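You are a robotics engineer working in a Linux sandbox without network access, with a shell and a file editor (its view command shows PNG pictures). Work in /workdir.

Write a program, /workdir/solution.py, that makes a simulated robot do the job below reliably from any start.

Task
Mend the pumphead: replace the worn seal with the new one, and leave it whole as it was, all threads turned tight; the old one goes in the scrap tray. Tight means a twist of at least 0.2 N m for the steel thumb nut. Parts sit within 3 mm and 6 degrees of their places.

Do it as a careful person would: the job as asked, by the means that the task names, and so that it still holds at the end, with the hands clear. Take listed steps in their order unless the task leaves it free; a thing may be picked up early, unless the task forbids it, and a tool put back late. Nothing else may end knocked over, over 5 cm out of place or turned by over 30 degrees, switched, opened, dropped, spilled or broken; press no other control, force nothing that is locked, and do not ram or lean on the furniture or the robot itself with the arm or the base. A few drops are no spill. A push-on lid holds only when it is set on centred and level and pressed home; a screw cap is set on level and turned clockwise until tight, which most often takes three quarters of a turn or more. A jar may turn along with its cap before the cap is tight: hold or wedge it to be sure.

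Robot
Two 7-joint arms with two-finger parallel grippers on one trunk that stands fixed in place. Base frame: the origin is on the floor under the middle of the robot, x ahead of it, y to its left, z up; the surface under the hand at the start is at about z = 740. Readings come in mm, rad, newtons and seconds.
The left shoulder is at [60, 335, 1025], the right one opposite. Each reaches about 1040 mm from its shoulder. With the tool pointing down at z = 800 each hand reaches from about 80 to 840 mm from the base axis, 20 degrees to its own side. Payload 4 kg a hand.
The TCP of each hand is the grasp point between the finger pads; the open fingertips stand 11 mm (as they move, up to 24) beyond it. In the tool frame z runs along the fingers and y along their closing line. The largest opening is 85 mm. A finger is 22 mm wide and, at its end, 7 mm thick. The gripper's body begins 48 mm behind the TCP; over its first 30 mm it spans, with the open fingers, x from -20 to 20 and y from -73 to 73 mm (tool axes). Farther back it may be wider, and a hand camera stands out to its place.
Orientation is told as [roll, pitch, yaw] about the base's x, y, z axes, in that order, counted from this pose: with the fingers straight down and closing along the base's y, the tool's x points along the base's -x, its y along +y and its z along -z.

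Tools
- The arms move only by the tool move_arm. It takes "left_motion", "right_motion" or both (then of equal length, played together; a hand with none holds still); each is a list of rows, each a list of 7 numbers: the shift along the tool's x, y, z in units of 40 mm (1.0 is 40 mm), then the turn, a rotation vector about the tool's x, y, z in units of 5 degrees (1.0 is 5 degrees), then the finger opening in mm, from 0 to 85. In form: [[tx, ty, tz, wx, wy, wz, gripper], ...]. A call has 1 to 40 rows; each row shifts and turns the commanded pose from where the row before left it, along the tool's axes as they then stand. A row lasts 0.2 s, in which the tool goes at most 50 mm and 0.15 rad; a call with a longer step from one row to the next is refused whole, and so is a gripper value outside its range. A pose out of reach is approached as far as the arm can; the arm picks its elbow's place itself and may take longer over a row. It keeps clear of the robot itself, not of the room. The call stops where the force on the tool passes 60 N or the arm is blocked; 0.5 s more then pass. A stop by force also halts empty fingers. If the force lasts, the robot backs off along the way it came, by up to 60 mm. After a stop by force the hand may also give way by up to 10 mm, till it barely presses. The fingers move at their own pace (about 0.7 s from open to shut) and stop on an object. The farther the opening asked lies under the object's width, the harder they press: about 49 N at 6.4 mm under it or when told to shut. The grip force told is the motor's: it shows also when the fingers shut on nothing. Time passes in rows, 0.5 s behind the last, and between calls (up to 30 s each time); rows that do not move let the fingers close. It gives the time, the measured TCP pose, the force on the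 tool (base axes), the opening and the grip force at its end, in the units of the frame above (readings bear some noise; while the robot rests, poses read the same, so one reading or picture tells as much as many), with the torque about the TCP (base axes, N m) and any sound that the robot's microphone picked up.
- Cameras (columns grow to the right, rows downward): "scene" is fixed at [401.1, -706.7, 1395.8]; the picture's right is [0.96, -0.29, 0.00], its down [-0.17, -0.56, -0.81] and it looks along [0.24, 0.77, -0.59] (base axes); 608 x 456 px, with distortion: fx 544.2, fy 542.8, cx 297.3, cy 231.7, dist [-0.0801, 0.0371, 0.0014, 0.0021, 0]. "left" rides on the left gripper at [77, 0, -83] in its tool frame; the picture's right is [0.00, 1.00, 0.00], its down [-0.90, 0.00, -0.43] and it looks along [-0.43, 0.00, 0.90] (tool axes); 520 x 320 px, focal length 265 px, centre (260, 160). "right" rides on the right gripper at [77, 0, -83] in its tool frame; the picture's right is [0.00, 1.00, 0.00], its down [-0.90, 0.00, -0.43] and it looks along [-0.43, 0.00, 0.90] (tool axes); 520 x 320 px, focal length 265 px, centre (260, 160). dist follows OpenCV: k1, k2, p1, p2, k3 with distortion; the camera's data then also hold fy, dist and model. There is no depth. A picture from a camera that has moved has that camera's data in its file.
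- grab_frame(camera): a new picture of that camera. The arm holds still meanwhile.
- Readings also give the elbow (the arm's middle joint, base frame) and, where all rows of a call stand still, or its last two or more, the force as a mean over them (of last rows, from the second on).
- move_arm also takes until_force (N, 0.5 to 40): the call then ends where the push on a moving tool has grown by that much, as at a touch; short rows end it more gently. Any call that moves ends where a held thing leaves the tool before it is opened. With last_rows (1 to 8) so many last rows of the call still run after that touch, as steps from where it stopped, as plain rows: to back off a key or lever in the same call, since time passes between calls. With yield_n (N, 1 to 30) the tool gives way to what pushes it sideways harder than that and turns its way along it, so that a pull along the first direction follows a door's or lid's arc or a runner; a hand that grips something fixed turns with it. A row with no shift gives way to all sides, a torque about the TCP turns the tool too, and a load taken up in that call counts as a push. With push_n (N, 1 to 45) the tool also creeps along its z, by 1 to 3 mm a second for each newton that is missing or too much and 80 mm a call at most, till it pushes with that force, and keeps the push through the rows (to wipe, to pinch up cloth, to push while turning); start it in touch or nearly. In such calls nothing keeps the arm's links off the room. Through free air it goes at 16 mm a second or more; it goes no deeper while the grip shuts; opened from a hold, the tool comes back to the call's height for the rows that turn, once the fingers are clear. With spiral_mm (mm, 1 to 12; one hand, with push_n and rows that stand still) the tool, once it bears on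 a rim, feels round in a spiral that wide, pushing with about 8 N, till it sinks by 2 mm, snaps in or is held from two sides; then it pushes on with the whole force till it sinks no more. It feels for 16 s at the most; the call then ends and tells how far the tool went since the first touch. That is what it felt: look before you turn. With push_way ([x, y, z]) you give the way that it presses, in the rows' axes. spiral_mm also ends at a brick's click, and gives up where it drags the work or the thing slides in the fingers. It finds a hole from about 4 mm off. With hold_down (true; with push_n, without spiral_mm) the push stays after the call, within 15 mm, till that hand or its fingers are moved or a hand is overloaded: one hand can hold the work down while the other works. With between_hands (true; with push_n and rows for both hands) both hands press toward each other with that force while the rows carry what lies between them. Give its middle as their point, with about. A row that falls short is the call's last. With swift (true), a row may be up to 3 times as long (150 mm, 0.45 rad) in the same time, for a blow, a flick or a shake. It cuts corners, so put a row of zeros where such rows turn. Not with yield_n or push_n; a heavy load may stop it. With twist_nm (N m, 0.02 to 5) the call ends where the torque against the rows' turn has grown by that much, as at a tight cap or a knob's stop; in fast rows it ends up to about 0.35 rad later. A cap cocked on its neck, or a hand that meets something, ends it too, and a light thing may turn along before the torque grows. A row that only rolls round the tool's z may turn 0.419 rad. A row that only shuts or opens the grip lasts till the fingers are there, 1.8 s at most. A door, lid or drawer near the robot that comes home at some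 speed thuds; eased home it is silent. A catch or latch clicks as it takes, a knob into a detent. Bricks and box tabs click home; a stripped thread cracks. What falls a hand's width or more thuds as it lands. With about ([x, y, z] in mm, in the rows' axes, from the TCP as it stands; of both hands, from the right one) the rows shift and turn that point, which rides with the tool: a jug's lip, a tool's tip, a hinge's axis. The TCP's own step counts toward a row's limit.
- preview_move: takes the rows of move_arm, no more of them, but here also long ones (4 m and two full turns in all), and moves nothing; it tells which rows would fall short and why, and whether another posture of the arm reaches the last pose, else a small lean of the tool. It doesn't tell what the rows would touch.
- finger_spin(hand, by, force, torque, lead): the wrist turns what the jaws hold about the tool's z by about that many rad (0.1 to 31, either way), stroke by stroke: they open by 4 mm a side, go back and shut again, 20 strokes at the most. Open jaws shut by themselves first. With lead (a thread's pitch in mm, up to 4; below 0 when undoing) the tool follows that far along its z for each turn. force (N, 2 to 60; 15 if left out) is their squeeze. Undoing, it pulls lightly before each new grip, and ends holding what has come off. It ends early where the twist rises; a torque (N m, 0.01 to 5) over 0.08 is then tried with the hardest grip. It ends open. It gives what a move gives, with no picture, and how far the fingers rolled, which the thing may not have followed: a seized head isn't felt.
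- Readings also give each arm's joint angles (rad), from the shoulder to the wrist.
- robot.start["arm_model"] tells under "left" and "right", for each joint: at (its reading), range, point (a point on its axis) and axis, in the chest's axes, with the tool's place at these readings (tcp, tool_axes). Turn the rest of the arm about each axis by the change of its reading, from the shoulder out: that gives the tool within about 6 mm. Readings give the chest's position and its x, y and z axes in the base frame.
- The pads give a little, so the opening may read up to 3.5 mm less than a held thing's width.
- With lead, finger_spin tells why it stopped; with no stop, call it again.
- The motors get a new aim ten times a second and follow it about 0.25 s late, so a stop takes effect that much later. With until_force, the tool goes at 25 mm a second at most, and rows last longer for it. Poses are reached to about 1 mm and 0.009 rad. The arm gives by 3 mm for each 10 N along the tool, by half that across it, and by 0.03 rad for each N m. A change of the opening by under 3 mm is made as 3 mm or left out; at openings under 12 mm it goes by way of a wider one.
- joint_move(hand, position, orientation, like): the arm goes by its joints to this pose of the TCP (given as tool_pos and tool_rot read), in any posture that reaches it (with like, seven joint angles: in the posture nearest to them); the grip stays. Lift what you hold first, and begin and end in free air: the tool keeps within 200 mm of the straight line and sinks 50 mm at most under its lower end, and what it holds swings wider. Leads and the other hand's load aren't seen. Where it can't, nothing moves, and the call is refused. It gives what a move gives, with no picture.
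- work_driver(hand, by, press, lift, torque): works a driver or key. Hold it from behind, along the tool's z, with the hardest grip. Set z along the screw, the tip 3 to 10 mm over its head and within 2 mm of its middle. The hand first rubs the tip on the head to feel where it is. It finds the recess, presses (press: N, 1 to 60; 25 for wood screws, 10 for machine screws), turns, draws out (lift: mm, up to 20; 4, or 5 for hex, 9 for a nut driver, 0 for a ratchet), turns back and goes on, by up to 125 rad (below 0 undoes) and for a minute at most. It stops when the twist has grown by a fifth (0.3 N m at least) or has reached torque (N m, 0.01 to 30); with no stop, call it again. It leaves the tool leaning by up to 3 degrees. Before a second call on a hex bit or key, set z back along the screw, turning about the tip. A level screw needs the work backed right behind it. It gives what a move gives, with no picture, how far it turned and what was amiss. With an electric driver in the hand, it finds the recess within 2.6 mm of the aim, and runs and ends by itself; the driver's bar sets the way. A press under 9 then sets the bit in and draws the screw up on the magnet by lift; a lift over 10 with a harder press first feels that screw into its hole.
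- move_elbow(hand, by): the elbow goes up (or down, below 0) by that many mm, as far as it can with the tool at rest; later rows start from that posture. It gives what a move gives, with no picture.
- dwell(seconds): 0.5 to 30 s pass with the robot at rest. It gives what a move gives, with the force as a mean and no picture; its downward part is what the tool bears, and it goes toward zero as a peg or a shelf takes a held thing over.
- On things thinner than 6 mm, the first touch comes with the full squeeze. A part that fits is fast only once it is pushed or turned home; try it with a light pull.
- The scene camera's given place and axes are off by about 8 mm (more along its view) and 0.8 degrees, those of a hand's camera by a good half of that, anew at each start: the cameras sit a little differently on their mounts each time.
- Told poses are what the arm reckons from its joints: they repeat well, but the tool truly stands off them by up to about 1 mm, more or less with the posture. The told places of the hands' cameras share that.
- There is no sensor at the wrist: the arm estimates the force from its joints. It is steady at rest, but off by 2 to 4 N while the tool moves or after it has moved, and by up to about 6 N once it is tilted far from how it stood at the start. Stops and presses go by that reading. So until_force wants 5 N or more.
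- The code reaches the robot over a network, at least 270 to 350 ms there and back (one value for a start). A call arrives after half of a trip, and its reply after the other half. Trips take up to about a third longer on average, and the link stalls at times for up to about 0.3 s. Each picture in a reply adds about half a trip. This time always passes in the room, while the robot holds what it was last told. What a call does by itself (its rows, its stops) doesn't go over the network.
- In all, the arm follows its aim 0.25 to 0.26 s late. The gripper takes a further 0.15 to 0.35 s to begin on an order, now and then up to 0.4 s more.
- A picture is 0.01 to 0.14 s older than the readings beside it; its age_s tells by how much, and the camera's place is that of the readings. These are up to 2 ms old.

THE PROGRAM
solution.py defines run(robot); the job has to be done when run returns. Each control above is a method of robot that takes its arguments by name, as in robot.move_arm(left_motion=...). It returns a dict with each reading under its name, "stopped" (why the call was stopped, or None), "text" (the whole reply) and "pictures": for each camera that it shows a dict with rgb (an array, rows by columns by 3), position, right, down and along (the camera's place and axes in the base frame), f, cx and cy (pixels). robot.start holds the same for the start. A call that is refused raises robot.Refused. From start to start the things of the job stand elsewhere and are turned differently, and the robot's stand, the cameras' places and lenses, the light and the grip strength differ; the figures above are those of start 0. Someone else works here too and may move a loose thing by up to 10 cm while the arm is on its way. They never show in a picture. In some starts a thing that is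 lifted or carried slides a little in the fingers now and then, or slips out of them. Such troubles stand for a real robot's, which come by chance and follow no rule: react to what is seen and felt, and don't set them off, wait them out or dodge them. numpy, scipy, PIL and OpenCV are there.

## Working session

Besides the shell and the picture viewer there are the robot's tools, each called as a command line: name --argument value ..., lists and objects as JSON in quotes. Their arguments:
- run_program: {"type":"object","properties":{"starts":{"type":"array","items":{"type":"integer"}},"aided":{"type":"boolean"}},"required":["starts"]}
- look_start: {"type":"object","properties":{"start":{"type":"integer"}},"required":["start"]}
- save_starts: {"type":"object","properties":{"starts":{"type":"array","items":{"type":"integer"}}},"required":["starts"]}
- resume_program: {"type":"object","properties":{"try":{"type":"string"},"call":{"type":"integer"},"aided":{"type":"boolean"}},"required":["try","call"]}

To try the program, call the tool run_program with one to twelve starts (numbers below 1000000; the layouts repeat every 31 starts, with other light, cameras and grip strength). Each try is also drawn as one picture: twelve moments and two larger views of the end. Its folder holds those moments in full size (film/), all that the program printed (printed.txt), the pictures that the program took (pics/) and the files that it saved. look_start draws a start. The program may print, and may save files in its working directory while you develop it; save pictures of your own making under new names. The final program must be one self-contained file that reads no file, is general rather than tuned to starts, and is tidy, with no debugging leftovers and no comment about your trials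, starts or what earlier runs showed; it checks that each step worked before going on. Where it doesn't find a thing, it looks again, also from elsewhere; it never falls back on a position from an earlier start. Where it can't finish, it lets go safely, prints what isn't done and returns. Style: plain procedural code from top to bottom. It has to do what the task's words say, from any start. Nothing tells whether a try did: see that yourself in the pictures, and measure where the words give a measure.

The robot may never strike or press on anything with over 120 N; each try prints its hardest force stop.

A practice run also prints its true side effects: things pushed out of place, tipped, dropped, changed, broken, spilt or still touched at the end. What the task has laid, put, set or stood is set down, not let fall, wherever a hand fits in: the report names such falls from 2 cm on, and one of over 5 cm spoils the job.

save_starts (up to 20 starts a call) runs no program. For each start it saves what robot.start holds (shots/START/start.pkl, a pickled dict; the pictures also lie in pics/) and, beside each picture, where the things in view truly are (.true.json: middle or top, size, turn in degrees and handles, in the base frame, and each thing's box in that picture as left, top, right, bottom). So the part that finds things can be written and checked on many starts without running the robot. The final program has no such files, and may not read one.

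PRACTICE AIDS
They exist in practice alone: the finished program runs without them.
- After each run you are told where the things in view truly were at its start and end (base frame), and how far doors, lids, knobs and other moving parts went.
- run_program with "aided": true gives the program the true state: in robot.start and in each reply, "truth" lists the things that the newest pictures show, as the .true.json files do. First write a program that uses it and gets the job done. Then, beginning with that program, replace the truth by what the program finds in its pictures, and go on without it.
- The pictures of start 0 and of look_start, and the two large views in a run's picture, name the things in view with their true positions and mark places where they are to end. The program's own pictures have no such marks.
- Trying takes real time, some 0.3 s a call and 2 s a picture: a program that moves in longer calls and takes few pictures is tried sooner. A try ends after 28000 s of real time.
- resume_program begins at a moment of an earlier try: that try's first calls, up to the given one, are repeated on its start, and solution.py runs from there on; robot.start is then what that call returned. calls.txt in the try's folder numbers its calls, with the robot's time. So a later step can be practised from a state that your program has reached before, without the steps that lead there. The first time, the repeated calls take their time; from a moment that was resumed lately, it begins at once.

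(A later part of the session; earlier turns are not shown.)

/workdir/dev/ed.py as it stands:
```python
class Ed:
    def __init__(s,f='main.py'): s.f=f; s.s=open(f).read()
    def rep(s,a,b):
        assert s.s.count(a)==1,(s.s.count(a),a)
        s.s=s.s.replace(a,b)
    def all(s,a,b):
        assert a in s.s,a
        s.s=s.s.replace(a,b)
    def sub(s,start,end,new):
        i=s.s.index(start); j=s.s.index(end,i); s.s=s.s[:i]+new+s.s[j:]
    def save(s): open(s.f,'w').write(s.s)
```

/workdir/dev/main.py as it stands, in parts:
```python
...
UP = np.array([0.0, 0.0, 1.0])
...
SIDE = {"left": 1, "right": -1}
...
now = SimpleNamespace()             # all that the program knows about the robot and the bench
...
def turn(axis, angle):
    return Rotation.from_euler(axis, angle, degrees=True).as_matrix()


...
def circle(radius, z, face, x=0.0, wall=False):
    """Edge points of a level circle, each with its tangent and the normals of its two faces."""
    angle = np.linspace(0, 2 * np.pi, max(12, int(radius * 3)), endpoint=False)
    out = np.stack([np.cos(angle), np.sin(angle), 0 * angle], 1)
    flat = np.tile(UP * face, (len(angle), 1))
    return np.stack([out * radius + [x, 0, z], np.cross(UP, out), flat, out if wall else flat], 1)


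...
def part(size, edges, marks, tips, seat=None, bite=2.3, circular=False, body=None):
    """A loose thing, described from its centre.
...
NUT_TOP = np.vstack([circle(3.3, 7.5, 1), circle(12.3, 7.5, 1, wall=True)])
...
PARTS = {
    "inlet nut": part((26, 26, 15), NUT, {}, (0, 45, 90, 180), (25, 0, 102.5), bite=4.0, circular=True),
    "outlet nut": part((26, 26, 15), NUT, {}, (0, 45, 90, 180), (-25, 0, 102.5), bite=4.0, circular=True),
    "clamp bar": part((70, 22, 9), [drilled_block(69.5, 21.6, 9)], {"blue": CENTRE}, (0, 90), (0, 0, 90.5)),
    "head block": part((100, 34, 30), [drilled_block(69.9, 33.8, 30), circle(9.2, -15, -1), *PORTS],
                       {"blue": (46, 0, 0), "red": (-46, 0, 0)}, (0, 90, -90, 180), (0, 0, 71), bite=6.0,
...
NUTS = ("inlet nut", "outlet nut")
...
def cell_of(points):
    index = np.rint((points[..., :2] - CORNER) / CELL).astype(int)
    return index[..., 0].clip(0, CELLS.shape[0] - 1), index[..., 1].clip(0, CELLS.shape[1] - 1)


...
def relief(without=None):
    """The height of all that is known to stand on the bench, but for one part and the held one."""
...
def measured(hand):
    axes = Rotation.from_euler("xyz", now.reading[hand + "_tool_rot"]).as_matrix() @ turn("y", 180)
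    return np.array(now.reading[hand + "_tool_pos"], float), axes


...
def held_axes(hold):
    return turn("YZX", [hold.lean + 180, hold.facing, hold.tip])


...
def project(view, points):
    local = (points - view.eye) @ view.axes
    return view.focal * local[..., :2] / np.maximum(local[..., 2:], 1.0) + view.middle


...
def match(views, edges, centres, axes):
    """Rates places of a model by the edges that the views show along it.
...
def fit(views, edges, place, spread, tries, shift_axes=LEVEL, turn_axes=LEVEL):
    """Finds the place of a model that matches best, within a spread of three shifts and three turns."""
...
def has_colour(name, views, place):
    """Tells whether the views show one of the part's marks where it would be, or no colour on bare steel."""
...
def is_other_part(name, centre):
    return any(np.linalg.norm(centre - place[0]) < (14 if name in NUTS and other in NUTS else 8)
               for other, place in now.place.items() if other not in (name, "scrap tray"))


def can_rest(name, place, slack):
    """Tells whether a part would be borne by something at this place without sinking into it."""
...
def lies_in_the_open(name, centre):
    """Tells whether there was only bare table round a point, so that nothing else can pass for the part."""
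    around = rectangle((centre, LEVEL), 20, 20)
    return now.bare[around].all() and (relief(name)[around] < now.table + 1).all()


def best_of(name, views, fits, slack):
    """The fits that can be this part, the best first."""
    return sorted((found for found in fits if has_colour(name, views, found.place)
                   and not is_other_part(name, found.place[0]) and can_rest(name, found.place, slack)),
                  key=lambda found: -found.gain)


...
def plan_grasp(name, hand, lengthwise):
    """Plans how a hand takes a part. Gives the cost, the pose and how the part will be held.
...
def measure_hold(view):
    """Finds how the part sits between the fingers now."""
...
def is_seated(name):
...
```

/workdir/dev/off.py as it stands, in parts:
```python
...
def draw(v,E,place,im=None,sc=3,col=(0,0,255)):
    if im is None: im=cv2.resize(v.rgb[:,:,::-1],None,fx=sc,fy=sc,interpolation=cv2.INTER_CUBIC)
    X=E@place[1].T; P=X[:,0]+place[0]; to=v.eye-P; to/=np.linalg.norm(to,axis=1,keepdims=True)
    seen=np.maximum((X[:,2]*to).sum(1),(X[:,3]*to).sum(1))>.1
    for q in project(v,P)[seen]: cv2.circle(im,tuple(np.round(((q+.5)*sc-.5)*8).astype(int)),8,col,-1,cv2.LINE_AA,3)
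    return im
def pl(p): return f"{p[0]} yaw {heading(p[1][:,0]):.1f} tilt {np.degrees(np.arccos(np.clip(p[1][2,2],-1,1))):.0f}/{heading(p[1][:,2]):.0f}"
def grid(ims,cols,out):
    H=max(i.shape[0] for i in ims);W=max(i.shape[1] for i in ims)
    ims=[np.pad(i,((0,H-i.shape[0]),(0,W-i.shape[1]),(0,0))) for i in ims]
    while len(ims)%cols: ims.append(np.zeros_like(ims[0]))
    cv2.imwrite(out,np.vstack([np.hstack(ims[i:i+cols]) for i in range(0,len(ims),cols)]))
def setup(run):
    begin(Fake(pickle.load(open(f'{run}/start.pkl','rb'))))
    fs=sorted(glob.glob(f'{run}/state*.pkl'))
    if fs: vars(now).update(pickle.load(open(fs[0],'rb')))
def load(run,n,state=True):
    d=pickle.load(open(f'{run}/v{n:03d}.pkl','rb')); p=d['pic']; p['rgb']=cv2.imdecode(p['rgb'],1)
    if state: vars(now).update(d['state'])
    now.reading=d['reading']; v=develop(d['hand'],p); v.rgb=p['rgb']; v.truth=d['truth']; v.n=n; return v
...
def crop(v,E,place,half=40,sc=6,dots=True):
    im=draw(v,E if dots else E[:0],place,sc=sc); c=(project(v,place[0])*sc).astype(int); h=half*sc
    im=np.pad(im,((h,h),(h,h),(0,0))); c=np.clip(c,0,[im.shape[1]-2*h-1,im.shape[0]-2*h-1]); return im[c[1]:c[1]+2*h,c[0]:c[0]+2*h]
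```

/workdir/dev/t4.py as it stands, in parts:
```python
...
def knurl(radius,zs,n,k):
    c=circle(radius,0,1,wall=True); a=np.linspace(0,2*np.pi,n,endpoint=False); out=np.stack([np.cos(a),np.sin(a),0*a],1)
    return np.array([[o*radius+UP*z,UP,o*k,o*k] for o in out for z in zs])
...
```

```bash
cd /workdir/dev; top -bn1 | head -12; paste -d'\n' <(cut -c1-200 nA2.txt) <(sed 's/.*->/          C ->/' nC2.txt) | sed 's/\[ */[/g; s/  */ /g; s/ yaw [-0-9.]*//' | cut -c1-150 | head -72
```

```text
top - 12:21:00 up 15:09,  0 users,  load average: 3.21, 3.02, 2.05
Tasks: 80 total, 3 running, 77 sleep, 0 d-sleep, 0 stopped, 0 zombie
%Cpu(s):100.0 us,  0.0 sy,  0.0 ni,  0.0 id,  0.0 wa,  0.0 hi,  0.0 si,  0.0 st 
MiB Mem :   3984.7 total,   3221.5 free,    635.6 used,    367.7 buff/cache     
MiB Swap:      0.0 total,      0.0 free,      0.0 used.   3349.1 avail Mem 

  PID USER      PR  NI    VIRT    RES    SHR S  %CPU  %MEM     TIME+ COMMAND
 8314 agent     20   0  595932 211040  57076 R  99.2   5.2   9:19.61 python3.13
 8315 agent     20   0  604272 219324  56992 R  99.2   5.4   9:21.68 python3.13
    1 root      10 -10   66116  13880   9976 S   0.0   0.3   2:51.40 process_a+
    2 root      20   0       0      0      0 S   0.0   0.0   0:00.01 kthreadd
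    3 root      20   0       0      0      0 S   0.0   0.0   0:00.00 pool_work+
T 034_start53 925 [612.6 -133.6 757.2] true [609. -135. 747.] tilt 0 -> q=0.12 g=0.099 open=0 [615.1 -130.3 755.3] tilt 72/-179 err [6.1 4.7 8.3]
T 034_start53 925 [612.6 -133.6 757.2] true [609. -135. 747.] tilt 0 
T 028_start35 454 [558.9 14.8 747.3] true [559. 14. 751.] tilt 47 -> q=0.31 g=0.108 open=0 [557.5 13. 751.2] tilt 52/10 err [-1.5 -1. 0.2]
 C -> q=0.29 g=0.140 open=0 [557.5 13.2 751. ] tilt 51/11 err [-1.5 -0.8 0. ]
T 028_start35 342 [560.3 13.9 742.5] true [559. 14. 751.] tilt 47 -> q=0.30 g=0.114 open=0 [557.8 13.5 752.1] tilt 50/9 err [-1.2 -0.5 1.1]
 C -> q=0.30 g=0.140 open=0 [557.9 13.3 751.8] tilt 49/10 err [-1.1 -0.7 0.8]
T 028_start35 437 [557.8 14. 750.5] true [559. 14. 751.] tilt 47 -> q=0.33 g=0.110 open=0 [557.7 13.5 751.5] tilt 48/10 err [-1.3 -0.5 0.5]
 C -> q=0.35 g=0.177 open=0 [557.5 13.7 751.8] tilt 49/7 err [-1.5 -0.3 0.8]
T 028_start35 377 [556.4 14.1 756.7] true [559. 14. 751.] tilt 47 -> q=0.34 g=0.129 open=0 [557.7 13.2 750.7] tilt 50/11 err [-1.3 -0.8 -0.3]
 C -> q=0.34 g=0.186 open=0 [557.5 13.3 751.7] tilt 49/9 err [-1.5 -0.7 0.7]
T 028_start35 349 [561. 13. 745.] true [559. 14. 751.] tilt 47 -> q=0.33 g=0.115 open=0 [557.8 13.6 751.3] tilt 49/9 err [-1.2 -0.4 0.3]
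 C -> q=0.33 g=0.179 open=0 [557.7 13.5 751.6] tilt 49/8 err [-1.3 -0.5 0.6]
T 028_start35 363 [557.7 12.5 748.6] true [559. 14. 751.] tilt 47 -> q=0.35 g=0.126 open=0 [557.9 13.8 751.1] tilt 50/7 err [-1.1 -0.2 0.1]
 C -> q=0.32 g=0.150 open=0 [557.8 13.9 751. ] tilt 50/7 err [-1.2 -0.1 -0. ]
T 028_start35 390 [558.3 13.3 751.4] true [559. 14. 751.] tilt 47 -> q=0.08 g=0.012 open=0 [640.5 75.4 843.3] tilt 97/-3 err [81.5 61.4 92.3]
 C -> q=0.00 g=0.000 open=0 [634.6 76.7 862.7] tilt 0/0 err [75.6 62.7 111.7]
T 034_start48 333 [590.7 -29.7 746.4] true [590. -30. 747.] tilt 0 -> q=0.45 g=0.171 open=1 [591. -29.7 745.8] tilt 0/0 err [1. 0.3 -1.2]
 C -> q=0.42 g=0.177 open=1 [590.8 -29.6 746.1] tilt 0/0 err [0.8 0.4 -0.9]
T 024_start26 502 [545.6 -118.4 761.2] true [539. -121. 747.] tilt 0 
T 024_start26 502 [545.6 -118.4 761.2] true [539. -121. 747.] tilt 0 
T 028_start44 668 [724.3 36.5 752.6] true [725. 37. 753.] tilt 90 -> q=0.27 g=0.110 open=0 [723.7 36. 753.9] tilt 88/91 err [-1.3 -1. 0.9]
 C -> q=0.30 g=0.159 open=0 [723.7 36.4 752.5] tilt 88/89 err [-1.3 -0.6 -0.5]
T 028_start44 598 [725.7 36.8 749.5] true [725. 37. 753.] tilt 90 -> q=0.25 g=0.083 open=0 [723.6 35.9 752. ] tilt 90/89 err [-1.4 -1.1 -1. ]
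 C -> q=0.28 g=0.151 open=0 [723.6 35.8 752.3] tilt 90/88 err [-1.4 -1.2 -0.7]
T 028_start44 660 [724.2 36.9 752. ] true [725. 37. 753.] tilt 90 -> q=0.24 g=0.094 open=0 [723.8 36. 754. ] tilt 86/90 err [-1.2 -1. 1. ]
 C -> q=0.27 g=0.145 open=0 [723.3 36.3 752.2] tilt 88/89 err [-1.7 -0.7 -0.8]
T 034_start53 114 [687.4 -74. 848.1] true [688. -75. 848.] tilt 0 -> q=0.51 g=0.198 open=0 [687.1 -74. 848.5] tilt 0/0 err [-0.9 1. 0.5]
 C -> q=0.47 g=0.202 open=0 [687.1 -74. 848.4] tilt 0/0 err [-0.9 1. 0.4]
T 034_start53 1480 [613.5 -0.5 746. ] true [614. -1. 747.] tilt 0 -> q=0.49 g=0.195 open=1 [612.9 -0.6 747.1] tilt 0/0 err [-1.1 0.4 0.1]
 C -> q=0.46 g=0.202 open=1 [612.9 -0.6 747.1] tilt 0/0 err [-1.1 0.4 0.1]
T 023_start14 426 [449.5 7. 742. ] true [449. 6. 747.] tilt 0 -> q=0.44 g=0.177 open=1 [448.7 5.6 745.9] tilt 0/0 err [-0.3 -0.4 -1.1]
 C -> q=0.43 g=0.186 open=1 [448.6 5.6 745.7] tilt 0/0 err [-0.4 -0.4 -1.3]
T 023_start20 400 [467.6 80.9 745.8] true [467. 78. 747.] tilt 0 -> q=0.40 g=0.149 open=1 [467.9 79.5 747.4] tilt 0/0 err [0.9 1.5 0.4]
 C -> q=0.31 g=0.147 open=1 [467.9 79.5 747.3] tilt 0/0 err [0.9 1.5 0.3]
T 034_start48 453 [559.6 21.6 762.1] true [559. 28. 747.] tilt 0 
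 C -> q=0.29 g=0.089 open=0 [560.8 25.3 752.9] tilt 0/0 err [1.8 -2.7 5.9]
T 028_start40 102 [558.9 85.5 747.2] true [560. 85. 747.] tilt 0 -> q=0.57 g=0.234 open=1 [559.4 86. 748.8] tilt 0/0 err [-0.6 1. 1.8]
 C -> q=0.52 g=0.239 open=1 [559.4 86. 748.7] tilt 0/0 err [-0.6 1. 1.7]
T 024_start28 103 [592.8 72.1 756.3] true [594. 73. 755.] tilt 0 -> q=0.60 g=0.251 open=0 [593.6 72.6 755.2] tilt 0/0 err [-0.4 -0.4 0.2]
 C -> q=0.47 g=0.251 open=0 [593.5 72.6 755.3] tilt 0/0 err [-0.5 -0.4 0.3]
T 028_start44 176 [638.6 -124. 848.1] true [638. -125. 848.] tilt 0 -> q=0.44 g=0.171 open=0 [638.5 -124. 848.3] tilt 0/0 err [0.5 1. 0.3]
 C -> q=0.42 g=0.180 open=0 [638.4 -124. 848.4] tilt 0/0 err [0.4 1. 0.4]
T 034_start56 414 [662.6 -269.4 744.6] true [664. -271. 747.] tilt 0 -> q=0.52 g=0.210 open=1 [663.9 -271.1 747.8] tilt 0/0 err [-0.1 -0.1 0.8]
 C -> q=0.46 g=0.209 open=1 [663.8 -271.1 747.8] tilt 0/0 err [-0.2 -0.1 0.8]
T 024_start30 441 [536.8 133.2 747.2] true [536. 134. 747.] tilt 0 -> q=0.42 g=0.156 open=1 [536.5 133.3 748. ] tilt 0/0 err [0.5 -0.7 1. ]
 C -> q=0.41 g=0.164 open=1 [536.4 133.3 748. ] tilt 0/0 err [0.4 -0.7 1. ]
T 024_start29 160 [589.9 -41.4 746.8] true [589. -41. 747.] tilt 0 -> q=0.43 g=0.171 open=1 [589.3 -41.2 747. ] tilt 0/0 err [0.3 -0.2 -0. ]
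 C -> q=0.42 g=0.179 open=1 [589.3 -41.2 746.9] tilt 0/0 err [0.3 -0.2 -0.1]
T 028_start44 558 [471.3 -47.3 744.9] true [472. -47. 747.] tilt 180 -> q=0.41 g=0.185 open=1 [472.3 -46.7 747.5] tilt 180/121 err [0.3 0.3 0.5]
 C -> q=0.40 g=0.187 open=1 [472.3 -46.6 747.3] tilt 177/173 err [0.3 0.4 0.3]
T 024_start27 108 [546.4 132.1 743.8] true [547. 133. 747.] tilt 180 -> q=0.39 g=0.210 open=1 [545.8 132.3 745.5] tilt 178/9 err [-1.2 -0.7 -1.5]
 C -> q=0.39 g=0.210 open=1 [545.8 132.4 745.4] tilt 178/8 err [-1.2 -0.6 -1.6]
T 024_start30 101 [537.6 108.5 744.4] true [538. 109. 747.] tilt 180 -> q=0.42 g=0.198 open=1 [539. 108.3 747.9] tilt 178/-148 err [1. -0.7 0.9]
 C -> q=0.42 g=0.199 open=1 [539. 108.4 747.9] tilt 178/-140 err [1. -0.6 0.9]
T 028_start41 103 [648. -71.3 766.9] true [645. -72. 755.] tilt 0 -> q=0.49 g=0.191 open=0 [643.9 -71.6 756.4] tilt 0/0 err [-1.1 0.4 1.4]
T 028_start41 103 [648. -71.3 766.9] true [645. -72. 755.] tilt 0 
T 034_start61 461 [549.2 67.3 746.7] true [548. 68. 747.] tilt 0 -> q=0.50 g=0.205 open=1 [548.7 67.3 747.5] tilt 0/0 err [0.7 -0.7 0.5]
 C -> q=0.49 g=0.217 open=1 [548.7 67.3 747.4] tilt 0/0 err [0.7 -0.7 0.4]
T 034_start50 420 [592. -19.6 749.5] true [586. -22. 747.] tilt 0 -> q=0.47 g=0.192 open=1 [585.5 -21.5 749.1] tilt 0/0 err [-0.5 0.5 2.1]
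 C -> q=0.36 g=0.181 open=1 [585.5 -21.5 749. ] tilt 0/0 err [-0.5 0.5 2. ]
T 024_start27 167 [552. 20.4 744.4] true [555. 21. 747.] tilt 0 -> q=0.58 g=0.241 open=1 [552.9 19.6 747. ] tilt 0/0 err [-2.1 -1.4 -0. ]
 C -> q=0.56 g=0.254 open=1 [552.9 19.6 747. ] tilt 0/0 err [-2.1 -1.4 0. ]
T 034_start56 175 [691.5 -300.1 744. ] true [690. -299. 747.] tilt 180 -> q=0.43 g=0.210 open=1 [690.5 -299.9 746.1] tilt 177/-63 err [0.5 -0.9 -0.9]
 C -> q=0.42 g=0.212 open=1 [690.6 -299.9 746.2] tilt 178/-49 err [0.6 -0.9 -0.8]
T 023_start20 181 [546.9 -35.8 754.7] true [548. -40. 747.] tilt 0 -> q=0.39 g=0.142 open=1 [548.8 -39.4 747.5] tilt 0/0 err [0.8 0.6 0.5]
 C -> q=0.38 g=0.151 open=1 [549. -39.3 747.6] tilt 0/0 err [1. 0.7 0.6]
T 023_start23 166 [590.5 -140.8 745.7] true [589. -140. 747.] tilt 0 -> q=0.45 g=0.181 open=1 [589.7 -140.9 747.3] tilt 0/0 err [0.7 -0.9 0.3]
 C -> q=0.43 g=0.190 open=1 [589.5 -140.8 747.6] tilt 0/0 err [0.5 -0.8 0.6]
T 028_start35 560 [572.5 -19. 742.5] true [571. -18. 747.] tilt 180 -> q=0.39 g=0.200 open=1 [570.9 -18.8 745.3] tilt 178/-19 err [-0.1 -0.8 -1.7]
 C -> q=0.37 g=0.198 open=1 [570.9 -18.7 745.4] tilt 178/-28 err [-0.1 -0.7 -1.6]
T 028_start44 655 [632.8 -124.3 855.2] true [638. -125. 842.] tilt 0 
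```

```bash
cd /workdir/dev; sleep 500; wc -l nA2.txt nC2.txt; paste -d'\n' <(cut -c1-200 nA2.txt) <(sed 's/.*->/          C ->/; s/^[TF] .*/   C none/' nC2.txt) | sed 's/\[ */[/g; s/  */ /g; s/ yaw [-0-9.]*//' | cut -c1-150 | tail -n +71 | paste - - | awk 'length>0' | cut -c1-210 | head -90
```

```text
  112 nA2.txt
   68 nC2.txt
  180 total
T 028_start44 655 [632.8 -124.3 855.2] true [638. -125. 842.] tilt 0 	 C -> q=0.11 g=-0.013 open=0 [629.9 -148.1 844. ] tilt 0/0 err [-8.1 -23.1 2. ]
T 034_start50 2837 [441.3 61.6 746.5] true [443. 60. 747.] tilt 0 -> q=0.49 g=0.186 open=1 [441.8 60.4 748.4] tilt 0/0 err [-1.2 0.4 1.4]	 C -> q=0.45 g=0.192 open=1 [441.8 60.4 748.4] tilt 0/0 err [-1.2 0.4 1.
T 028_start34 169 [471.3 118.5 741.5] true [474. 121. 747.] tilt 180 -> q=0.41 g=0.150 open=1 [474.3 119.6 746.6] tilt 177/-142 err [0.3 -1.4 -0.4]	 C -> q=0.40 g=0.150 open=1 [474.3 119.6 746.9] tilt 176/-150 
T 034_start59 100 [554.3 70.2 742.6] true [556. 71. 747.] tilt 180 -> q=0.47 g=0.230 open=1 [557. 70.9 746.9] tilt 179/-150 err [1. -0.1 -0.1]	 C -> q=0.46 g=0.230 open=1 [557.1 70.9 747.3] tilt 179/-166 err [1
T 023_start14 411 [632.3 -75.2 851.5] true [638. -75. 842.] tilt 0 	 C -> q=0.12 g=-0.004 open=0 [635.9 -95. 826.7] tilt 44/175 err [-2.1 -20. -15.3]
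F 034_start50 1555 [651.7 -69.7 755. ] -> q=0.11 g=0.050 open=0 [658.4 -70. 753.4] tilt 106/-91	 C -> q=0.16 g=0.027 open=0 [650.1 -68.9 753.8] tilt 14/-1
F 034_start50 1568 [687.8 -24.2 867.6] 	 C none
F 034_start50 2389 [495. 172.3 756.2] -> q=0.30 g=0.109 open=0 [495.5 171.6 757.3] tilt 61/40	 C -> q=0.19 g=0.104 open=0 [493.7 173.1 763.5] tilt 78/39
F 034_start50 3567 [495.6 180.7 748.4] -> q=0.20 g=0.053 open=0 [496.9 172.2 752.6] tilt 147/-154	 C -> q=0.18 g=0.059 open=0 [495.5 175.4 759.6] tilt 62/132
F 034_start50 2073 [650.4 -217.9 761.4] 	 C none
F 024_start26 458 [614.4 -183.9 778. ] -> q=0.13 g=0.057 open=0 [612.3 -184.2 796.4] tilt 100/-178	 C -> q=0.16 g=0.014 open=0 [603.6 -208.1 756.2] tilt 26/88
F 034_start50 1160 [693.5 39.2 808.5] -> q=0.28 g=0.103 open=0 [698.7 16.8 802.4] tilt 97/1	 C -> q=0.16 g=0.074 open=0 [699.9 16. 805.3] tilt 92/179
F 034_start48 685 [648. -64. 749.9] -> q=0.19 g=0.026 open=0 [661.2 -65.7 751.5] tilt 24/99	 C -> q=0.18 g=0.024 open=0 [659.6 -63.5 757.3] tilt 26/21
F 034_start53 313 [663.4 -133.8 786.9] -> q=0.12 g=0.054 open=0 [675. -128.4 840.7] tilt 87/87	 C -> q=0.12 g=0.073 open=0 [657.6 -123.7 770.8] tilt 109/-178
F 024_start26 485 [673.7 -77.2 759.4] -> q=0.13 g=0.063 open=0 [665.7 -113.2 785.8] tilt 92/0	 C -> q=0.12 g=0.048 open=0 [665.8 -111.3 786.7] tilt 88/179
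F 034_start50 3238 [722.2 -64.1 747.8] -> q=0.21 g=0.037 open=0 [722. -60.7 756.8] tilt 46/113	 C -> q=0.18 g=0.037 open=0 [723.1 -61.5 751.7] tilt 165/-97
F 028_start44 760 [579.3 213.2 752.5] -> q=0.23 g=0.105 open=0 [571.4 202.2 753.4] tilt 58/176	 C -> q=0.15 g=0.033 open=0 [571.2 203.2 754.5] tilt 44/-51
F 034_start50 615 [729.3 65. 763.6] -> q=0.18 g=0.030 open=0 [729.5 64.9 759.7] tilt 14/-175	 C -> q=0.18 g=0.029 open=0 [728.3 65.9 759.8] tilt 12/-127
F 028_start35 431 [603.6 -12.6 761.7] -> q=0.24 g=0.025 open=0 [635.3 73.6 836.6] tilt 24/172	 C -> q=0.15 g=0.045 open=0 [597. -9.6 753.1] tilt 77/1
F 034_start50 3108 [651.2 69.3 753.6] -> q=0.17 g=0.037 open=0 [647. 70. 754.] tilt 30/-9	 C -> q=0.16 g=0.037 open=0 [647. 69.9 754.1] tilt 30/-10
F 034_start50 885 [686.8 17.7 842.1] -> q=0.20 g=0.056 open=0 [686.8 20.8 844.6] tilt 165/89	 C -> q=0.20 g=0.055 open=0 [687.2 20.6 844.4] tilt 166/78
F 034_start50 344 [508.8 186.4 762.5] -> q=0.24 g=0.117 open=0 [514.2 164.8 763.2] tilt 108/42	 C -> q=0.13 g=0.100 open=0 [513.7 164.9 762.1] tilt 108/42
F 034_start50 338 [502. 188.9 755.2] -> q=0.28 g=0.114 open=0 [499.9 168.4 763. ] tilt 107/-148	 C -> q=0.15 g=0.013 open=0 [492.3 175.3 763.1] tilt 168/78
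F 034_start50 3453 [505.3 183.9 754. ] -> q=0.29 g=0.111 open=0 [507.1 171.8 761.2] tilt 107/41	 C -> q=0.13 g=0.094 open=0 [513.5 164.4 762.1] tilt 107/41
F 034_start50 2308 [510.3 186.4 766.6] -> q=0.26 g=0.109 open=0 [516.3 164.4 782.1] tilt 75/-141	 C -> q=0.15 g=0.080 open=0 [516.7 164.2 782.4] tilt 75/-140
F 034_start50 1174 [646.3 -166.8 758.3] 	 C -> q=0.20 g=0.044 open=0 [650.3 -170.4 755.1] tilt 20/-126
F 034_start48 746 [577.3 -155.6 749.8] 	 C none
F 034_start53 672 [646.8 -152. 760.2] -> q=0.12 g=0.044 open=0 [648.2 -158.1 751.5] tilt 91/179	 C -> q=0.11 g=0.019 open=0 [647.7 -156.4 753.6] tilt 91/179
F 028_start44 604 [638.4 -74.2 867.4] 	 C none
F 034_start53 809 [682.3 -241.4 748.4] -> q=0.00 g=0.000 open=0 [690.9 -122.5 847.9] tilt 22/128	 C none
F 034_start50 2671 [502. 159.6 768.8] -> q=0.26 g=0.107 open=0 [502.1 164.5 764. ] tilt 102/-136	 C -> q=0.14 g=0.008 open=0 [493. 176.9 758.2] tilt 0/0
F 028_start35 371 [597.3 108.9 748.5] -> q=0.16 g=0.017 open=0 [597.2 103.7 762.5] tilt 56/9	 C -> q=0.12 g=0.010 open=0 [600.5 114.1 758.9] tilt 46/-179
F 028_start44 551 [612.7 -60.5 780.5] -> q=0.15 g=0.048 open=0 [610.5 -58.9 788.1] tilt 91/180	 C -> q=0.07 g=0.034 open=0 [614.3 -67.2 788.7] tilt 101/-180
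F 034_start48 760 [692.7 -22.5 871.2] -> q=0.34 g=0.119 open=0 [562.4 26.6 749.5] tilt 0/0	
F 034_start48 379 [718. 46.1 764.2] -> q=0.15 g=0.057 open=0 [716.9 36. 780.2] tilt 91/3	
F 034_start50 3834 [659.8 -45.2 775.3] -> q=0.07 g=0.036 open=0 [665.7 -43.7 764.3] tilt 95/-72	
F 034_start50 2366 [694.5 -161.8 760.6] 	
F 034_start53 527 [666. -72.2 778.9] -> q=0.14 g=0.069 open=0 [665.5 -74.2 784.6] tilt 92/-178	
F 034_start53 1254 [596.1 175.7 746.4] -> q=0.20 g=0.079 open=0 [595.4 164.4 756. ] tilt 103/-178	
F 028_start35 507 [594.7 390.1 747.6] -> q=0.22 g=0.084 open=0 [591.7 384.6 755.8] tilt 98/164	
F 024_start26 363 [599.4 -86.6 750.1] -> q=0.17 g=0.064 open=0 [599.9 -87.2 749.5] tilt 94/178	
F 028_start44 746 [684.5 -35.8 768.3] -> q=0.15 g=0.018 open=0 [672.3 -32.2 753.1] tilt 15/92	
F 028_start44 712 [606.6 -134.7 770.8] 	
F 034_start53 1051 [663.6 -140.2 786.4] -> q=0.07 g=0.049 open=0 [658.1 -142.8 774.2] tilt 97/-73	
F 034_start53 1131 [658.6 -53.4 796.5] -> q=0.19 g=0.063 open=0 [689.7 -95.5 802.8] tilt 49/6	
F 034_start53 1137 [721.7 -165.5 745.8] -> q=0.13 g=0.003 open=0 [712.3 -163.2 756.6] tilt 16/95	
F 034_start50 599 [709.1 -39.9 784.5] -> q=0.14 g=0.057 open=0 [709.4 -36.9 782.3] tilt 91/-6	
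F 034_start50 3642 [592.7 48.2 765.7] -> q=0.18 g=0.079 open=0 [579.5 61. 748.3] tilt 91/38	
F 034_start53 1141 [736. -249.2 755.6] 	
F 034_start50 1154 [645.3 56.3 756.4] -> q=0.15 g=0.010 open=0 [649.8 55. 756.5] tilt 14/25	
F 028_start35 470 [626.4 13.7 845.5] -> q=0.18 g=0.046 open=0 [630.7 17. 841.4] tilt 107/-89	
F 028_start35 519 [677.2 116.6 756.5] -> q=0.18 g=0.029 open=0 [677.6 117.8 753.3] tilt 17/-135	
F 034_start48 406 [718.6 -67.6 746.3] 	
F 034_start48 637 [650.6 -55.9 750.2] -> q=0.09 g=0.013 open=0 [692.5 -20.7 860.1] tilt 33/47	
F 034_start48 505 [429.3 206.1 747.3] 	
F 034_start53 425 [655.6 -129.8 790.2] -> q=0.10 g=0.001 open=0 [670.5 -135.9 831.5] tilt 56/133	
F 028_start35 460 [558.4 13.1 748. ] -> q=0.29 g=0.128 open=0 [558.5 13.8 749.6] tilt 48/8	
F 034_start53 1234 [712.3 175.2 752.4] -> q=0.11 g=-0.010 open=0 [719.2 169.8 765.1] tilt 90/133	
F 028_start44 696 [594.9 -32.2 756.7] -> q=0.14 g=0.040 open=0 [615.1 -26.2 760.8] tilt 90/-90	
F 024_start26 432 [638.3 -174.1 867.6] -> q=0.23 g=0.026 open=0 [647.5 -186.7 839.9] tilt 18/10	
F 024_start26 414 [678.4 -209.7 764.1] -> q=0.12 g=0.041 open=0 [668.8 -217.3 756.3] tilt 89/-87	
F 034_start53 878 [773.5 192.6 747.9] -> q=0.20 g=0.038 open=0 [769.5 188.4 756.7] tilt 114/-89	
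F 034_start48 421 [657. 29.9 779.9] -> q=0.16 g=0.056 open=0 [648.2 48.7 753.9] tilt 106/-172	
F 034_start53 564 [492. -151.9 782.5] -> q=0.17 g=0.016 open=0 [491.7 -150.1 783.4] tilt 30/97	
F 034_start53 612 [654.8 -63.2 802.8] -> q=0.21 g=0.083 open=0 [661.8 -69.3 788.9] tilt 97/173	
F 028_start44 728 [599.3 -162.1 749.9] -> q=0.14 g=0.025 open=0 [598.2 -152.9 757. ] tilt 43/-22	
F 028_start44 675 [654.5 -51.2 801.2] 	
F 034_start50 3561 [603.3 64.4 746.5] -> q=0.12 g=0.044 open=0 [607.9 69.2 757.3] tilt 90/128	
F 034_start53 1092 [507.2 -163.8 774.8] -> q=0.16 g=0.027 open=0 [499.6 -166.2 771.9] tilt 18/-96	
F 034_start53 641 [490.6 -135.9 773.4] 	
F 028_start35 382 [637.9 74.1 835.1] -> q=0.16 g=0.032 open=0 [640.9 78.3 833. ] tilt 90/-136	
F 028_start35 492 [682.2 84.6 769.1] -> q=0.10 g=0.068 open=0 [679.2 76.4 761.7] tilt 74/-178	
F 023_start14 372 [608. -78.6 774.8] -> q=0.17 g=0.081 open=0 [608.4 -75. 772.5] tilt 79/-1	
F 034_start53 668 [690. -208.1 761.2] -> q=0.16 g=0.071 open=0 [694.5 -210.7 754.7] tilt 84/-116	
F 024_start26 526 [614. -116.8 779.2] -> q=0.27 g=0.171 open=0 [617. -128.7 788.2] tilt 121/-179	
F 024_start27 102 [593.2 104. 762.4] -> q=0.12 g=0.047 open=0 [607.5 79. 767.8] tilt 90/124	
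F 034_start53 866 [716.4 -44.4 754.5] -> q=0.14 g=0.016 open=0 [717.1 -27.2 759.3] tilt 14/-8	
```

```bash
cd /workdir/dev; pkill -f t4.py; cat > e.py <<'E'
from ed import Ed
e=Ed()
e.rep('''def outline(length''','''def knurl(radius, heights):
    """Edge points of the grooves round a knob. Their normals are short, so they count only in a full view."""
    return np.array([[out * radius + UP * z, UP, out / 5, out / 5]
                     for out in turn("z", np.arange(0, 360, 10)[:, None])[:, 0] for z in heights])


def outline(length''')
e.rep('''def part(size, edges, marks, tips, seat=None, bite=2.3, circular=False, body=None):''','''def part(size, edges, marks, tips, seat=None, bite=2.3, boost=1.0, circular=False, body=None):''')
e.rep('''    fingertips reach past its centre by the bite.
''','''    fingertips reach past its centre by the bite. The boost makes up for edges that are mostly hidden.
''')
e.rep('''tips=tips, seat=seat, bite=bite, circular=circular, body=body)''','''tips=tips, seat=seat, bite=bite, boost=boost, circular=circular, body=body)''')
e.rep('''circle(7, -7.5, -1),
''','''circle(7, -7.5, -1, wall=True), knurl(12.9, (0.5, 3, 5.5)),
''')
e.all('''102.5), bite=4.0, circular=True),''','''102.5), 4.0, 1.75, circular=True),''')
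e.rep('''(0, 0, 71), bite=6.0,''','''(0, 0, 71), 6.0, 1.25,''')
e.sub('''def best_of(name''','''

def identify''','''def best_of(name, views, fits, slack):
    """The fits that can be this part, the best first. Bare steel is trusted more on the open table."""
    fits = [found for found in fits if has_colour(name, views, found.place)
            and not is_other_part(name, found.place[0]) and can_rest(name, found.place, slack)]
    for found in fits:
        trust = 1.6 if name in NUTS and lies_in_the_open(name, found.place[0]) else 1.0
        found.gain, found.quality = found.gain * trust * PARTS[name].boost, found.quality * trust
    return sorted(fits, key=lambda found: -found.gain)
''')
e.sub('''    if name == "head block":  # more''','''

def confirm''','''    return found if best_of(name, views, [found], 7) and found.quality > 0.2 and found.gain > 0.1 else None
''')
e.save()
E
PYTHONPATH=. python e.py; cat > t1.py <<'E'
from off import *
print(len(PARTS['inlet nut'].edges), PARTS['inlet nut'].edges[90:93])
run='/workdir/runs/034_start59'; setup(run)
v=load(run,266); now.hold=None
print({k:pl(p) for k,p in now.place.items()}, pl(now.pump['left']))
h=relief('worn seal')-now.table
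c=cell_of(now.place['worn seal'][0]); print(h[c[0]-16:c[0]+17:2,c[1]-14:c[1]+15].round().astype(int))
for hand in SIDE:
  for l in (True,False): 
    c,p,ho=plan_grasp('worn seal',hand,l); print(hand,l,c,p,ho.offset)
E
python t1.py
```

```text
251 [[[ 2.6  6.5 -7.5]
  [-0.9  0.4  0. ]
  [-0.  -0.  -1. ]
  [ 0.4  0.9  0. ]]

 [[ 0.5  7.  -7.5]
  [-1.   0.1  0. ]
  [-0.  -0.  -1. ]
  [ 0.1  1.   0. ]]

 [[-1.6  6.8 -7.5]
  [-1.  -0.2  0. ]
  [-0.  -0.  -1. ]
  [-0.2  1.   0. ]]]
{'worn seal': '[635.  -74.1 744.1] yaw 2.3 tilt 175/-116', 'head block': '[481.9 -70.4 754.5] yaw 90.5 tilt 0/0', 'clamp bar': '[701.5 189.2 744. ] yaw 89.9 tilt 0/0', 'inlet nut': '[556.4  70.6 747.2] yaw -114.2 tilt 179/-152', 'outlet nut': '[540.6   8.9 747. ] yaw -119.9 tilt 0/0', 'scrap tray': '[ 635.4 -129.3  750.8] yaw 3.8 tilt 0/0', 'new seal': '[438.  126.7 744.1] yaw -31.7 tilt 0/0'} [638.5  49.7 739.5] yaw 90.1 tilt 0/0
[[ 4  4  4  4  4  4 22 22 22  0  0  0  0  0  0  0  0  0  0  0  0  0  0  0  0  0  0  0  0]
 [ 4  4  4  4  4  4 22 22 22  0  0  0  0  0  0  0  0  0  0  0  0  0  0  0  0  0  0  0  0]
 [ 4  4  4  4  4  4 22 22 22  0  0  0  0  0  0  0  0  0  0  0  0  0  0  0  0  0  0  0  0]
 [ 4  4  4  4  4  4 22 22 22  0  0  0  0  0  0  0  0  0  0  0  0  0  0  0  0  0  0  0  0]
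 [ 4  4  4  4  4  4 22 22 22  0  0  0  0  0  0  0  0  0  0  0  0  0  0  0  0  0  0  0  0]
 [ 4  4  4  4  4  4  4 22 22 22  0  0  0  0  0  0  0  0  0  0  0  0  0  0  0  0  0  0  0]
 [ 4  4  4  4  4  4  4 22 22 22  0  0  0  0  0  0  0  0  0  0  0  0  0  0  0  0  0  0  0]
 [ 4  4  4  4  4  4  4 22 22 22  0  0  0  0  0  0  0  0  0  0  0  0  0  0  0  0  0  0  0]
 [ 4  4  4  4  4  4  4 22 22 22  0  0  0  0  0  0  0  0  0  0  0  0  0  0  0  0  0  0  0]
 [ 4  4  4  4  4  4  4 22 22 22  0  0  0  0  0  0  0  0  0  0  0  0  0  0  0  0  0  0  0]
 [ 4  4  4  4  4  4  4 22 22 22  0  0  0  0  0  0  0  0  0  0  0  0  0  0  0  0  0  0  0]
 [ 4  4  4  4  4  4  4 22 22 22  0  0  0  0  0  0  0  0  0  0  0  0  0  0  0  0  0  0  0]
 [ 4  4  4  4  4  4  4 22 22 22 22  0  0  0  0  0  0  0  0  0  0  0  0  0  0  0  0  0  0]
 [ 4  4  4  4  4  4  4  4 22 22 22  0  0  0  0  0  0  0  0  0  0  0  0  0  0  0  0  0  0]
 [ 4  4  4  4  4  4  4  4 22 22 22  0  0  0  0  0  0  0  0  0  0  0  0  0  0  0  0  0  0]
 [ 4  4  4  4  4  4  4  4 22 22 22  0  0  0  0  0  0  0  0  0  0  0  0  0  0  0  0  0  0]
 [ 4  4  4  4  4  4  4  4 22 22 22  0  0  0  0  0  0  0  0  0  0  0  0  0  0  0  0  0  0]]
left True 1186.3778980797736 [634.7 -67.5 784.9  92.3 -30. ] [-14.7   0.   38.6]
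left False 1224.8130237732748 [623.1 -74.6 788.1 182.4 -45. ] [-22.7  -0.   39.6]
right True 1158.4290318927171 [635.5 -86.  784.3 -87.7 -45. ] [-20.   -0.   36.9]
right False 1224.797948302746 [ 623.1  -74.6  788.1 -177.6  -45. ] [-22.7  -0.   39.6]
```

```bash
cd /workdir/dev; cat > e.py <<'E'
from ed import Ed
e=Ed()
e.rep('thing.size[2], 7 if disc_lies_flat else 11','thing.size[2], 9 if disc_lies_flat else 11')
e.rep('(0, 5, -5, 10.5, -10.5, 20, -20)','(0, 5, -5, 8, -8, 10.5, -10.5, 20, -20)')
e.save()
E
PYTHONPATH=. python e.py; python t1.py | tail -4
cat > t5.py <<'E'
from off import *
import os,re
newE=PARTS['inlet nut'].edges
oldE=np.vstack([NUT_TOP, circle(12.9, -1.5, -1, wall=True), circle(7, -7.5, -1),circle(3.2, 7.5, 1), circle(3.2, -7.5, -1), circle(3.3, -7.5, -1)])
import copy
for run in sorted(glob.glob('/workdir/runs/02[23]*'))[int(sys.argv[1])::2]:
    setup(run); n=0
    for l in open(run+'/printed.txt'):
        m=re.match(r'\s+\[(\d+)\] picture',l)
        if m: n=int(m.group(1))
        m=re.match(r'\s+(find|measure_hold): (\w+ nut)',l)
        if not m: continue
        name=m.group(2); res=[]
        for E in (oldE,newE):
            v=load(run,n); PARTS[name].edges=E
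            if m.group(1)=='find':
                if name not in now.sure: break
                f=fit([v],E,now.place[name],(4,4,0,0,0,0),1000)
                res.append(f"q={f.quality:.2f} {f.place[0]} seated {int(is_seated(name))}")
            else:
                if not hasattr(now.hold,'tip'): now.hold.tip=0
                if not hasattr(now.hold,'facing'): now.hold.facing=0
                measure_hold(v); res.append(f"{now.hold.offset} lean {now.hold.lean:.1f}")
        if res: print(os.path.basename(run)[4:],n,m.group(1)[:4],' | '.join(res),flush=True)
E
export OMP_NUM_THREADS=1; (timeout 500 python t5.py 0 > r0.txt 2>&1 &); timeout 500 python t5.py 1 > r1.txt 2>&1; sleep 20; cat r0.txt r1.txt | grep -v find | head -70; cat r0.txt r1.txt | grep find | python -c "
import sys,re,numpy as np
R=[]
for l in sys.stdin:
    q=re.findall(r'q=([\d.]+)',l); p=[np.array(x.split(),float) for x in re.findall(r'\[(.*?)\]',l)]
    R.append((float(q[0]),float(q[1]),np.linalg.norm(p[0]-p[1]),int(l.strip()[-1])))
R=np.array(R)
for s in (0,1):
    r=R[R[:,3]==s]; print(s,len(r),np.sort(r[:,0])[:8],np.sort(r[:,1])[:8],np.sort(r[:,2])[-5:])
"
```

```text
left True 22.90515267051876 [634.7 -66.1 766.   92.3   0. ] [ 8.   0.  21.9]
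left False 1208.0667034297153 [625.2 -74.5 788.1 182.4 -45. ] [-24.2  -0.   38.1]
right True 23.250758294905282 [ 634.7  -66.1  766.  -267.7    0. ] [ 8.   0.  21.9]
right False 1208.0516279591866 [ 625.2  -74.5  788.1 -177.6  -45. ] [-24.2  -0.   38.1]
start1 97 meas [-0.6  0.  20.5] lean 0.0 | [-0.6  0.  20.5] lean 0.0
start1 158 meas [ 0.4  0.  20.5] lean 0.0 | [ 0.4  0.  20.5] lean 0.0
start1 287 meas [-0.3 -0.  19.8] lean 0.0 | [-0.3 -0.  19.8] lean 0.0
start1 378 meas [-0.   0.  19.8] lean 0.0 | [ 7.1 -0.  11.6] lean 4.9
start22 99 meas [-0.   0.  20.5] lean 0.0 | [-0.1  0.  20.5] lean 0.0
start22 161 meas [ 0.4  0.  20.5] lean 0.0 | [ 0.4  0.  20.5] lean 0.0
start22 303 meas [-0.9 -0.  19.8] lean 0.0 | [-1.  -0.  19.8] lean 0.0
start22 400 meas [-1.2  0.  19.8] lean 0.0 | [-1.2  0.  19.8] lean 0.0
start12 98 meas [-0.4 -0.  20.5] lean 0.0 | [-0.4 -0.  20.5] lean 0.0
start12 160 meas [-0.5 -0.  20.5] lean 0.0 | [-0.4 -0.  20.5] lean 0.0
start12 287 meas [-1.6  0.  19.8] lean 0.0 | [-1.6  0.  19.8] lean 0.0
start12 379 meas [-0.6  0.  19.8] lean 0.0 | [-0.8  0.  19.8] lean 0.0
start15 99 meas [ 0.   0.  20.5] lean 0.0 | [ 0.   0.  20.5] lean 0.0
start15 161 meas [ 0.6 -0.  20.5] lean 0.0 | [ 0.7 -0.  20.5] lean 0.0
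start15 285 meas [-0.8 -0.  19.8] lean 0.0 | [-0.9  0.  19.8] lean 0.0
start15 376 meas [-0.2  0.  19.8] lean 0.0 | [-0.2  0.  19.8] lean 0.0
start18 103 meas [ 0.3 -0.  20.5] lean 0.0 | [ 0.3 -0.  20.5] lean 0.0
start18 163 meas [-3.4 -0.  24.7] lean 2.8 | [-2.5 -0.  22.7] lean -2.8
start18 292 meas [-0.2 -0.  19.8] lean 0.0 | [-0.2 -0.  19.8] lean 0.0
start18 375 meas [-0.1 -0.  19.8] lean 0.0 | [-0.3 -0.  19.8] lean 0.0
start21 99 meas [-0.2  0.  20.5] lean 0.0 | [-0.2  0.  20.5] lean 0.0
start21 161 meas [-1.2 -0.  22.9] lean 1.5 | [-2.4 -0.  24.1] lean -0.2
start21 313 meas [ 0.3 -0.  19.8] lean 0.0 | [ 0.3 -0.  19.8] lean 0.0
start21 402 meas [-1.4 -0.  19.8] lean 0.0 | [-1.4 -0.  19.8] lean 0.0
start5 98 meas [ 0.1 -0.  20.5] lean 0.0 | [ 0.1 -0.  20.5] lean 0.0
start5 160 meas [-0.8  0.  20.5] lean 0.0 | [-0.7  0.  20.5] lean 0.0
start5 284 meas [-1.  -0.  19.8] lean 0.0 | [-1.1 -0.  19.8] lean 0.0
start5 397 meas [ 0.2 -0.  19.8] lean 0.0 | [ 0.2 -0.  19.8] lean 0.0
start8 106 meas [-0.4  0.  20.5] lean 0.0 | [-0.3  0.  20.5] lean 0.0
start8 168 meas [ 0.7  0.  20.5] lean 0.0 | [ 0.7  0.  20.5] lean 0.0
start8 289 meas [-0.3 -0.  19.8] lean 0.0 | [-0.4 -0.  19.8] lean 0.0
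start8 380 meas [-0.6 -0.  19.8] lean 0.0 | [-0.6 -0.  19.8] lean 0.0
start2 106 meas [ 0.3 -0.  20.5] lean 0.0 | [ 0.3 -0.  20.5] lean 0.0
start2 168 meas [-0.  -0.  20.5] lean 0.0 | [ 0.  -0.  20.5] lean 0.0
start2 320 meas [-1.  -0.  19.8] lean 0.0 | [-1.  -0.  19.8] lean 0.0
start2 402 meas [-0.5 -0.  19.8] lean 0.0 | [-0.5 -0.  19.8] lean 0.0
start11 98 meas [-0.7  0.  20.5] lean 0.0 | [-0.6  0.  20.5] lean 0.0
start11 160 meas [-0.3  0.  20.5] lean 0.0 | [-0.3  0.  20.5] lean 0.0
start11 311 meas [-0.9  0.  19.8] lean 0.0 | [-0.8  0.  19.8] lean 0.0
start11 393 meas [-0.5  0.  19.8] lean 0.0 | [-0.5  0.  19.8] lean 0.0
start14 99 meas [-0.1 -0.  20.5] lean 0.0 | [-0.1 -0.  20.5] lean 0.0
start14 161 meas [-0.3 -0.  20.5] lean 0.0 | [-0.3 -0.  20.5] lean 0.0
start14 286 meas [-1.4 -0.  19.8] lean 0.0 | [-1.4 -0.  19.8] lean 0.0
start14 433 meas [-1.9 -0.  19.8] lean 0.0 | [-1.9 -0.  19.8] lean 0.0
start16 99 meas [ 0.5 -0.  20.5] lean 0.0 | [ 0.5 -0.  20.5] lean 0.0
start16 159 meas [-0.8  0.  20.5] lean 0.0 | [-0.9  0.  20.5] lean 0.0
start16 290 meas [-1.4 -0.  19.8] lean 0.0 | [-1.4 -0.  19.8] lean 0.0
start16 381 meas [-0.5 -0.  19.8] lean 0.0 | [-0.5 -0.  19.8] lean 0.0
start20 111 meas [ 0.6  0.  20.5] lean 0.0 | [ 0.7  0.  20.5] lean 0.0
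start20 171 meas [ 0.6 -0.  22. ] lean 3.6 | [ 0.3 -0.  22.4] lean 4.0
start20 314 meas [-0.3  0.  19.8] lean 0.0 | [-0.3  0.  19.8] lean 0.0
start20 407 meas [-1.2  0.  19.8] lean 0.0 | [-1.2  0.  19.8] lean 0.0
start23 99 meas [-0.3 -0.  20.5] lean 0.0 | [-0.4 -0.  20.5] lean 0.0
start23 161 meas [ 9.8 -0.  28.7] lean 9.4 | [ 8.9 -0.  29.7] lean 7.2
start23 300 meas [-1.7 -0.  19.8] lean 0.0 | [-1.6 -0.  19.8] lean 0.0
start23 382 meas [-0.7  0.  19.8] lean 0.0 | [-0.6  0.  19.8] lean 0.0
start7 111 meas [ 2.6 -0.  16.6] lean -11.9 | [ 2. -0. 17.] lean -13.1
start7 171 meas [ 0.2 -0.  20.5] lean 0.0 | [ 0.3 -0.  20.5] lean 0.0
start7 298 meas [-1.4 -0.  19.8] lean 0.0 | [-1.4 -0.  19.8] lean 0.0
start7 399 meas [-1.3 -0.  19.8] lean 0.0 | [-1.3 -0.  19.8] lean 0.0
0 59 [0.02 0.25 0.31 0.31 0.31 0.31 0.33 0.34] [0.02 0.24 0.27 0.29 0.3  0.3  0.31 0.33] [0.14142136 0.14142136 0.14142136 0.2236068  0.31622777]
1 60 [0.37 0.39 0.39 0.4  0.41 0.41 0.41 0.42] [0.33 0.36 0.36 0.38 0.38 0.38 0.38 0.38] [0.14142136 0.14142136 0.14142136 0.14142136 0.2236068 ]
```

```bash
cd /workdir/dev; cat > t1.py <<'E'
from off import *
newE=PARTS['inlet nut'].edges
oldE=np.vstack([NUT_TOP, circle(12.9, -1.5, -1, wall=True), circle(7, -7.5, -1),circle(3.2, 7.5, 1), circle(3.2, -7.5, -1), circle(3.3, -7.5, -1)])
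ims=[]
for s,n in ((1,378),(23,161),(7,111),(18,163),(21,161)):
    run=glob.glob(f'/workdir/runs/02[23]_start{s}')[0]; setup(run); v=load(run,n)
    hold=now.hold; hold.tip=0; hold.facing=getattr(hold,'facing',0)
    position,axes=measured(v.hand)
    place = position + axes @ hold.offset, axes @ held_axes(hold)
    t=min((np.array(o['centre']) for o in v.truth if o['name']=='steel thumb nut'),key=lambda c:np.linalg.norm(c-place[0]))
    print(s,n,'true offset',axes.T@(t-position),[o['tilt'] for o in v.truth if o['name']=='steel thumb nut'])
    row=[crop(v,oldE,place,55,3,False)]
    for E in (oldE,newE):
        steady = fit([v], E, place, (2.5, 1.5, 0, 0, 0, 0), 200, axes, axes)
        slid = fit([v], E, place, (9, 1.5, 7, 0, 25, 0), 15000, axes, axes)
        print('   steady %.3f q%.2f slid %.3f q%.2f'%(steady.gain,steady.quality,slid.gain,slid.quality),axes.T@(slid.place[0]-position))
        im=draw(v,E,slid.place,sc=3); c=(project(v,place[0])*3).astype(int); row.append(np.pad(im,((165,165),(165,165),(0,0)))[c[1]:c[1]+330,c[0]:c[0]+330])
    ims.append(np.vstack(row))
grid(ims,5,'o.png')
E
python t1.py
```

```text
1 378 true offset [ 1.2 -0.5 19.9] [1, 0]
   steady 0.115 q0.35 slid 0.120 q0.38 [-0.9  0.  20.5]
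   steady 0.059 q0.27 slid 0.072 q0.31 [ 6.5 -0.1 12.2]
23 161 true offset [ 0.5  0.7 46.3] [0, 0]
   steady -0.015 q0.09 slid 0.136 q0.38 [ 9.7 -0.7 28.9]
   steady -0.009 q0.08 slid 0.068 q0.19 [ 9.9 -0.5 28.4]
7 111 true offset [ 0.6  0.2 20.9] [0, 0]
   steady 0.094 q0.29 slid 0.118 q0.36 [ 2.3 -0.5 17.2]
   steady 0.046 q0.25 slid 0.067 q0.33 [ 2.1 -0.5 16.9]
18 163 true offset [-0.8 -0.6 21.4] [0, 0]
   steady 0.097 q0.28 slid 0.119 q0.34 [-3.3 -0.4 24.2]
   steady 0.050 q0.24 slid 0.061 q0.31 [-2.5 -0.6 22.5]
21 161 true offset [-0.4 -0.7 22.1] [0, 0]
   steady 0.144 q0.39 slid 0.179 q0.45 [-1.1 -0.4 22.8]
   steady 0.081 q0.34 slid 0.099 q0.38 [-2.2 -0.3 24. ]
```

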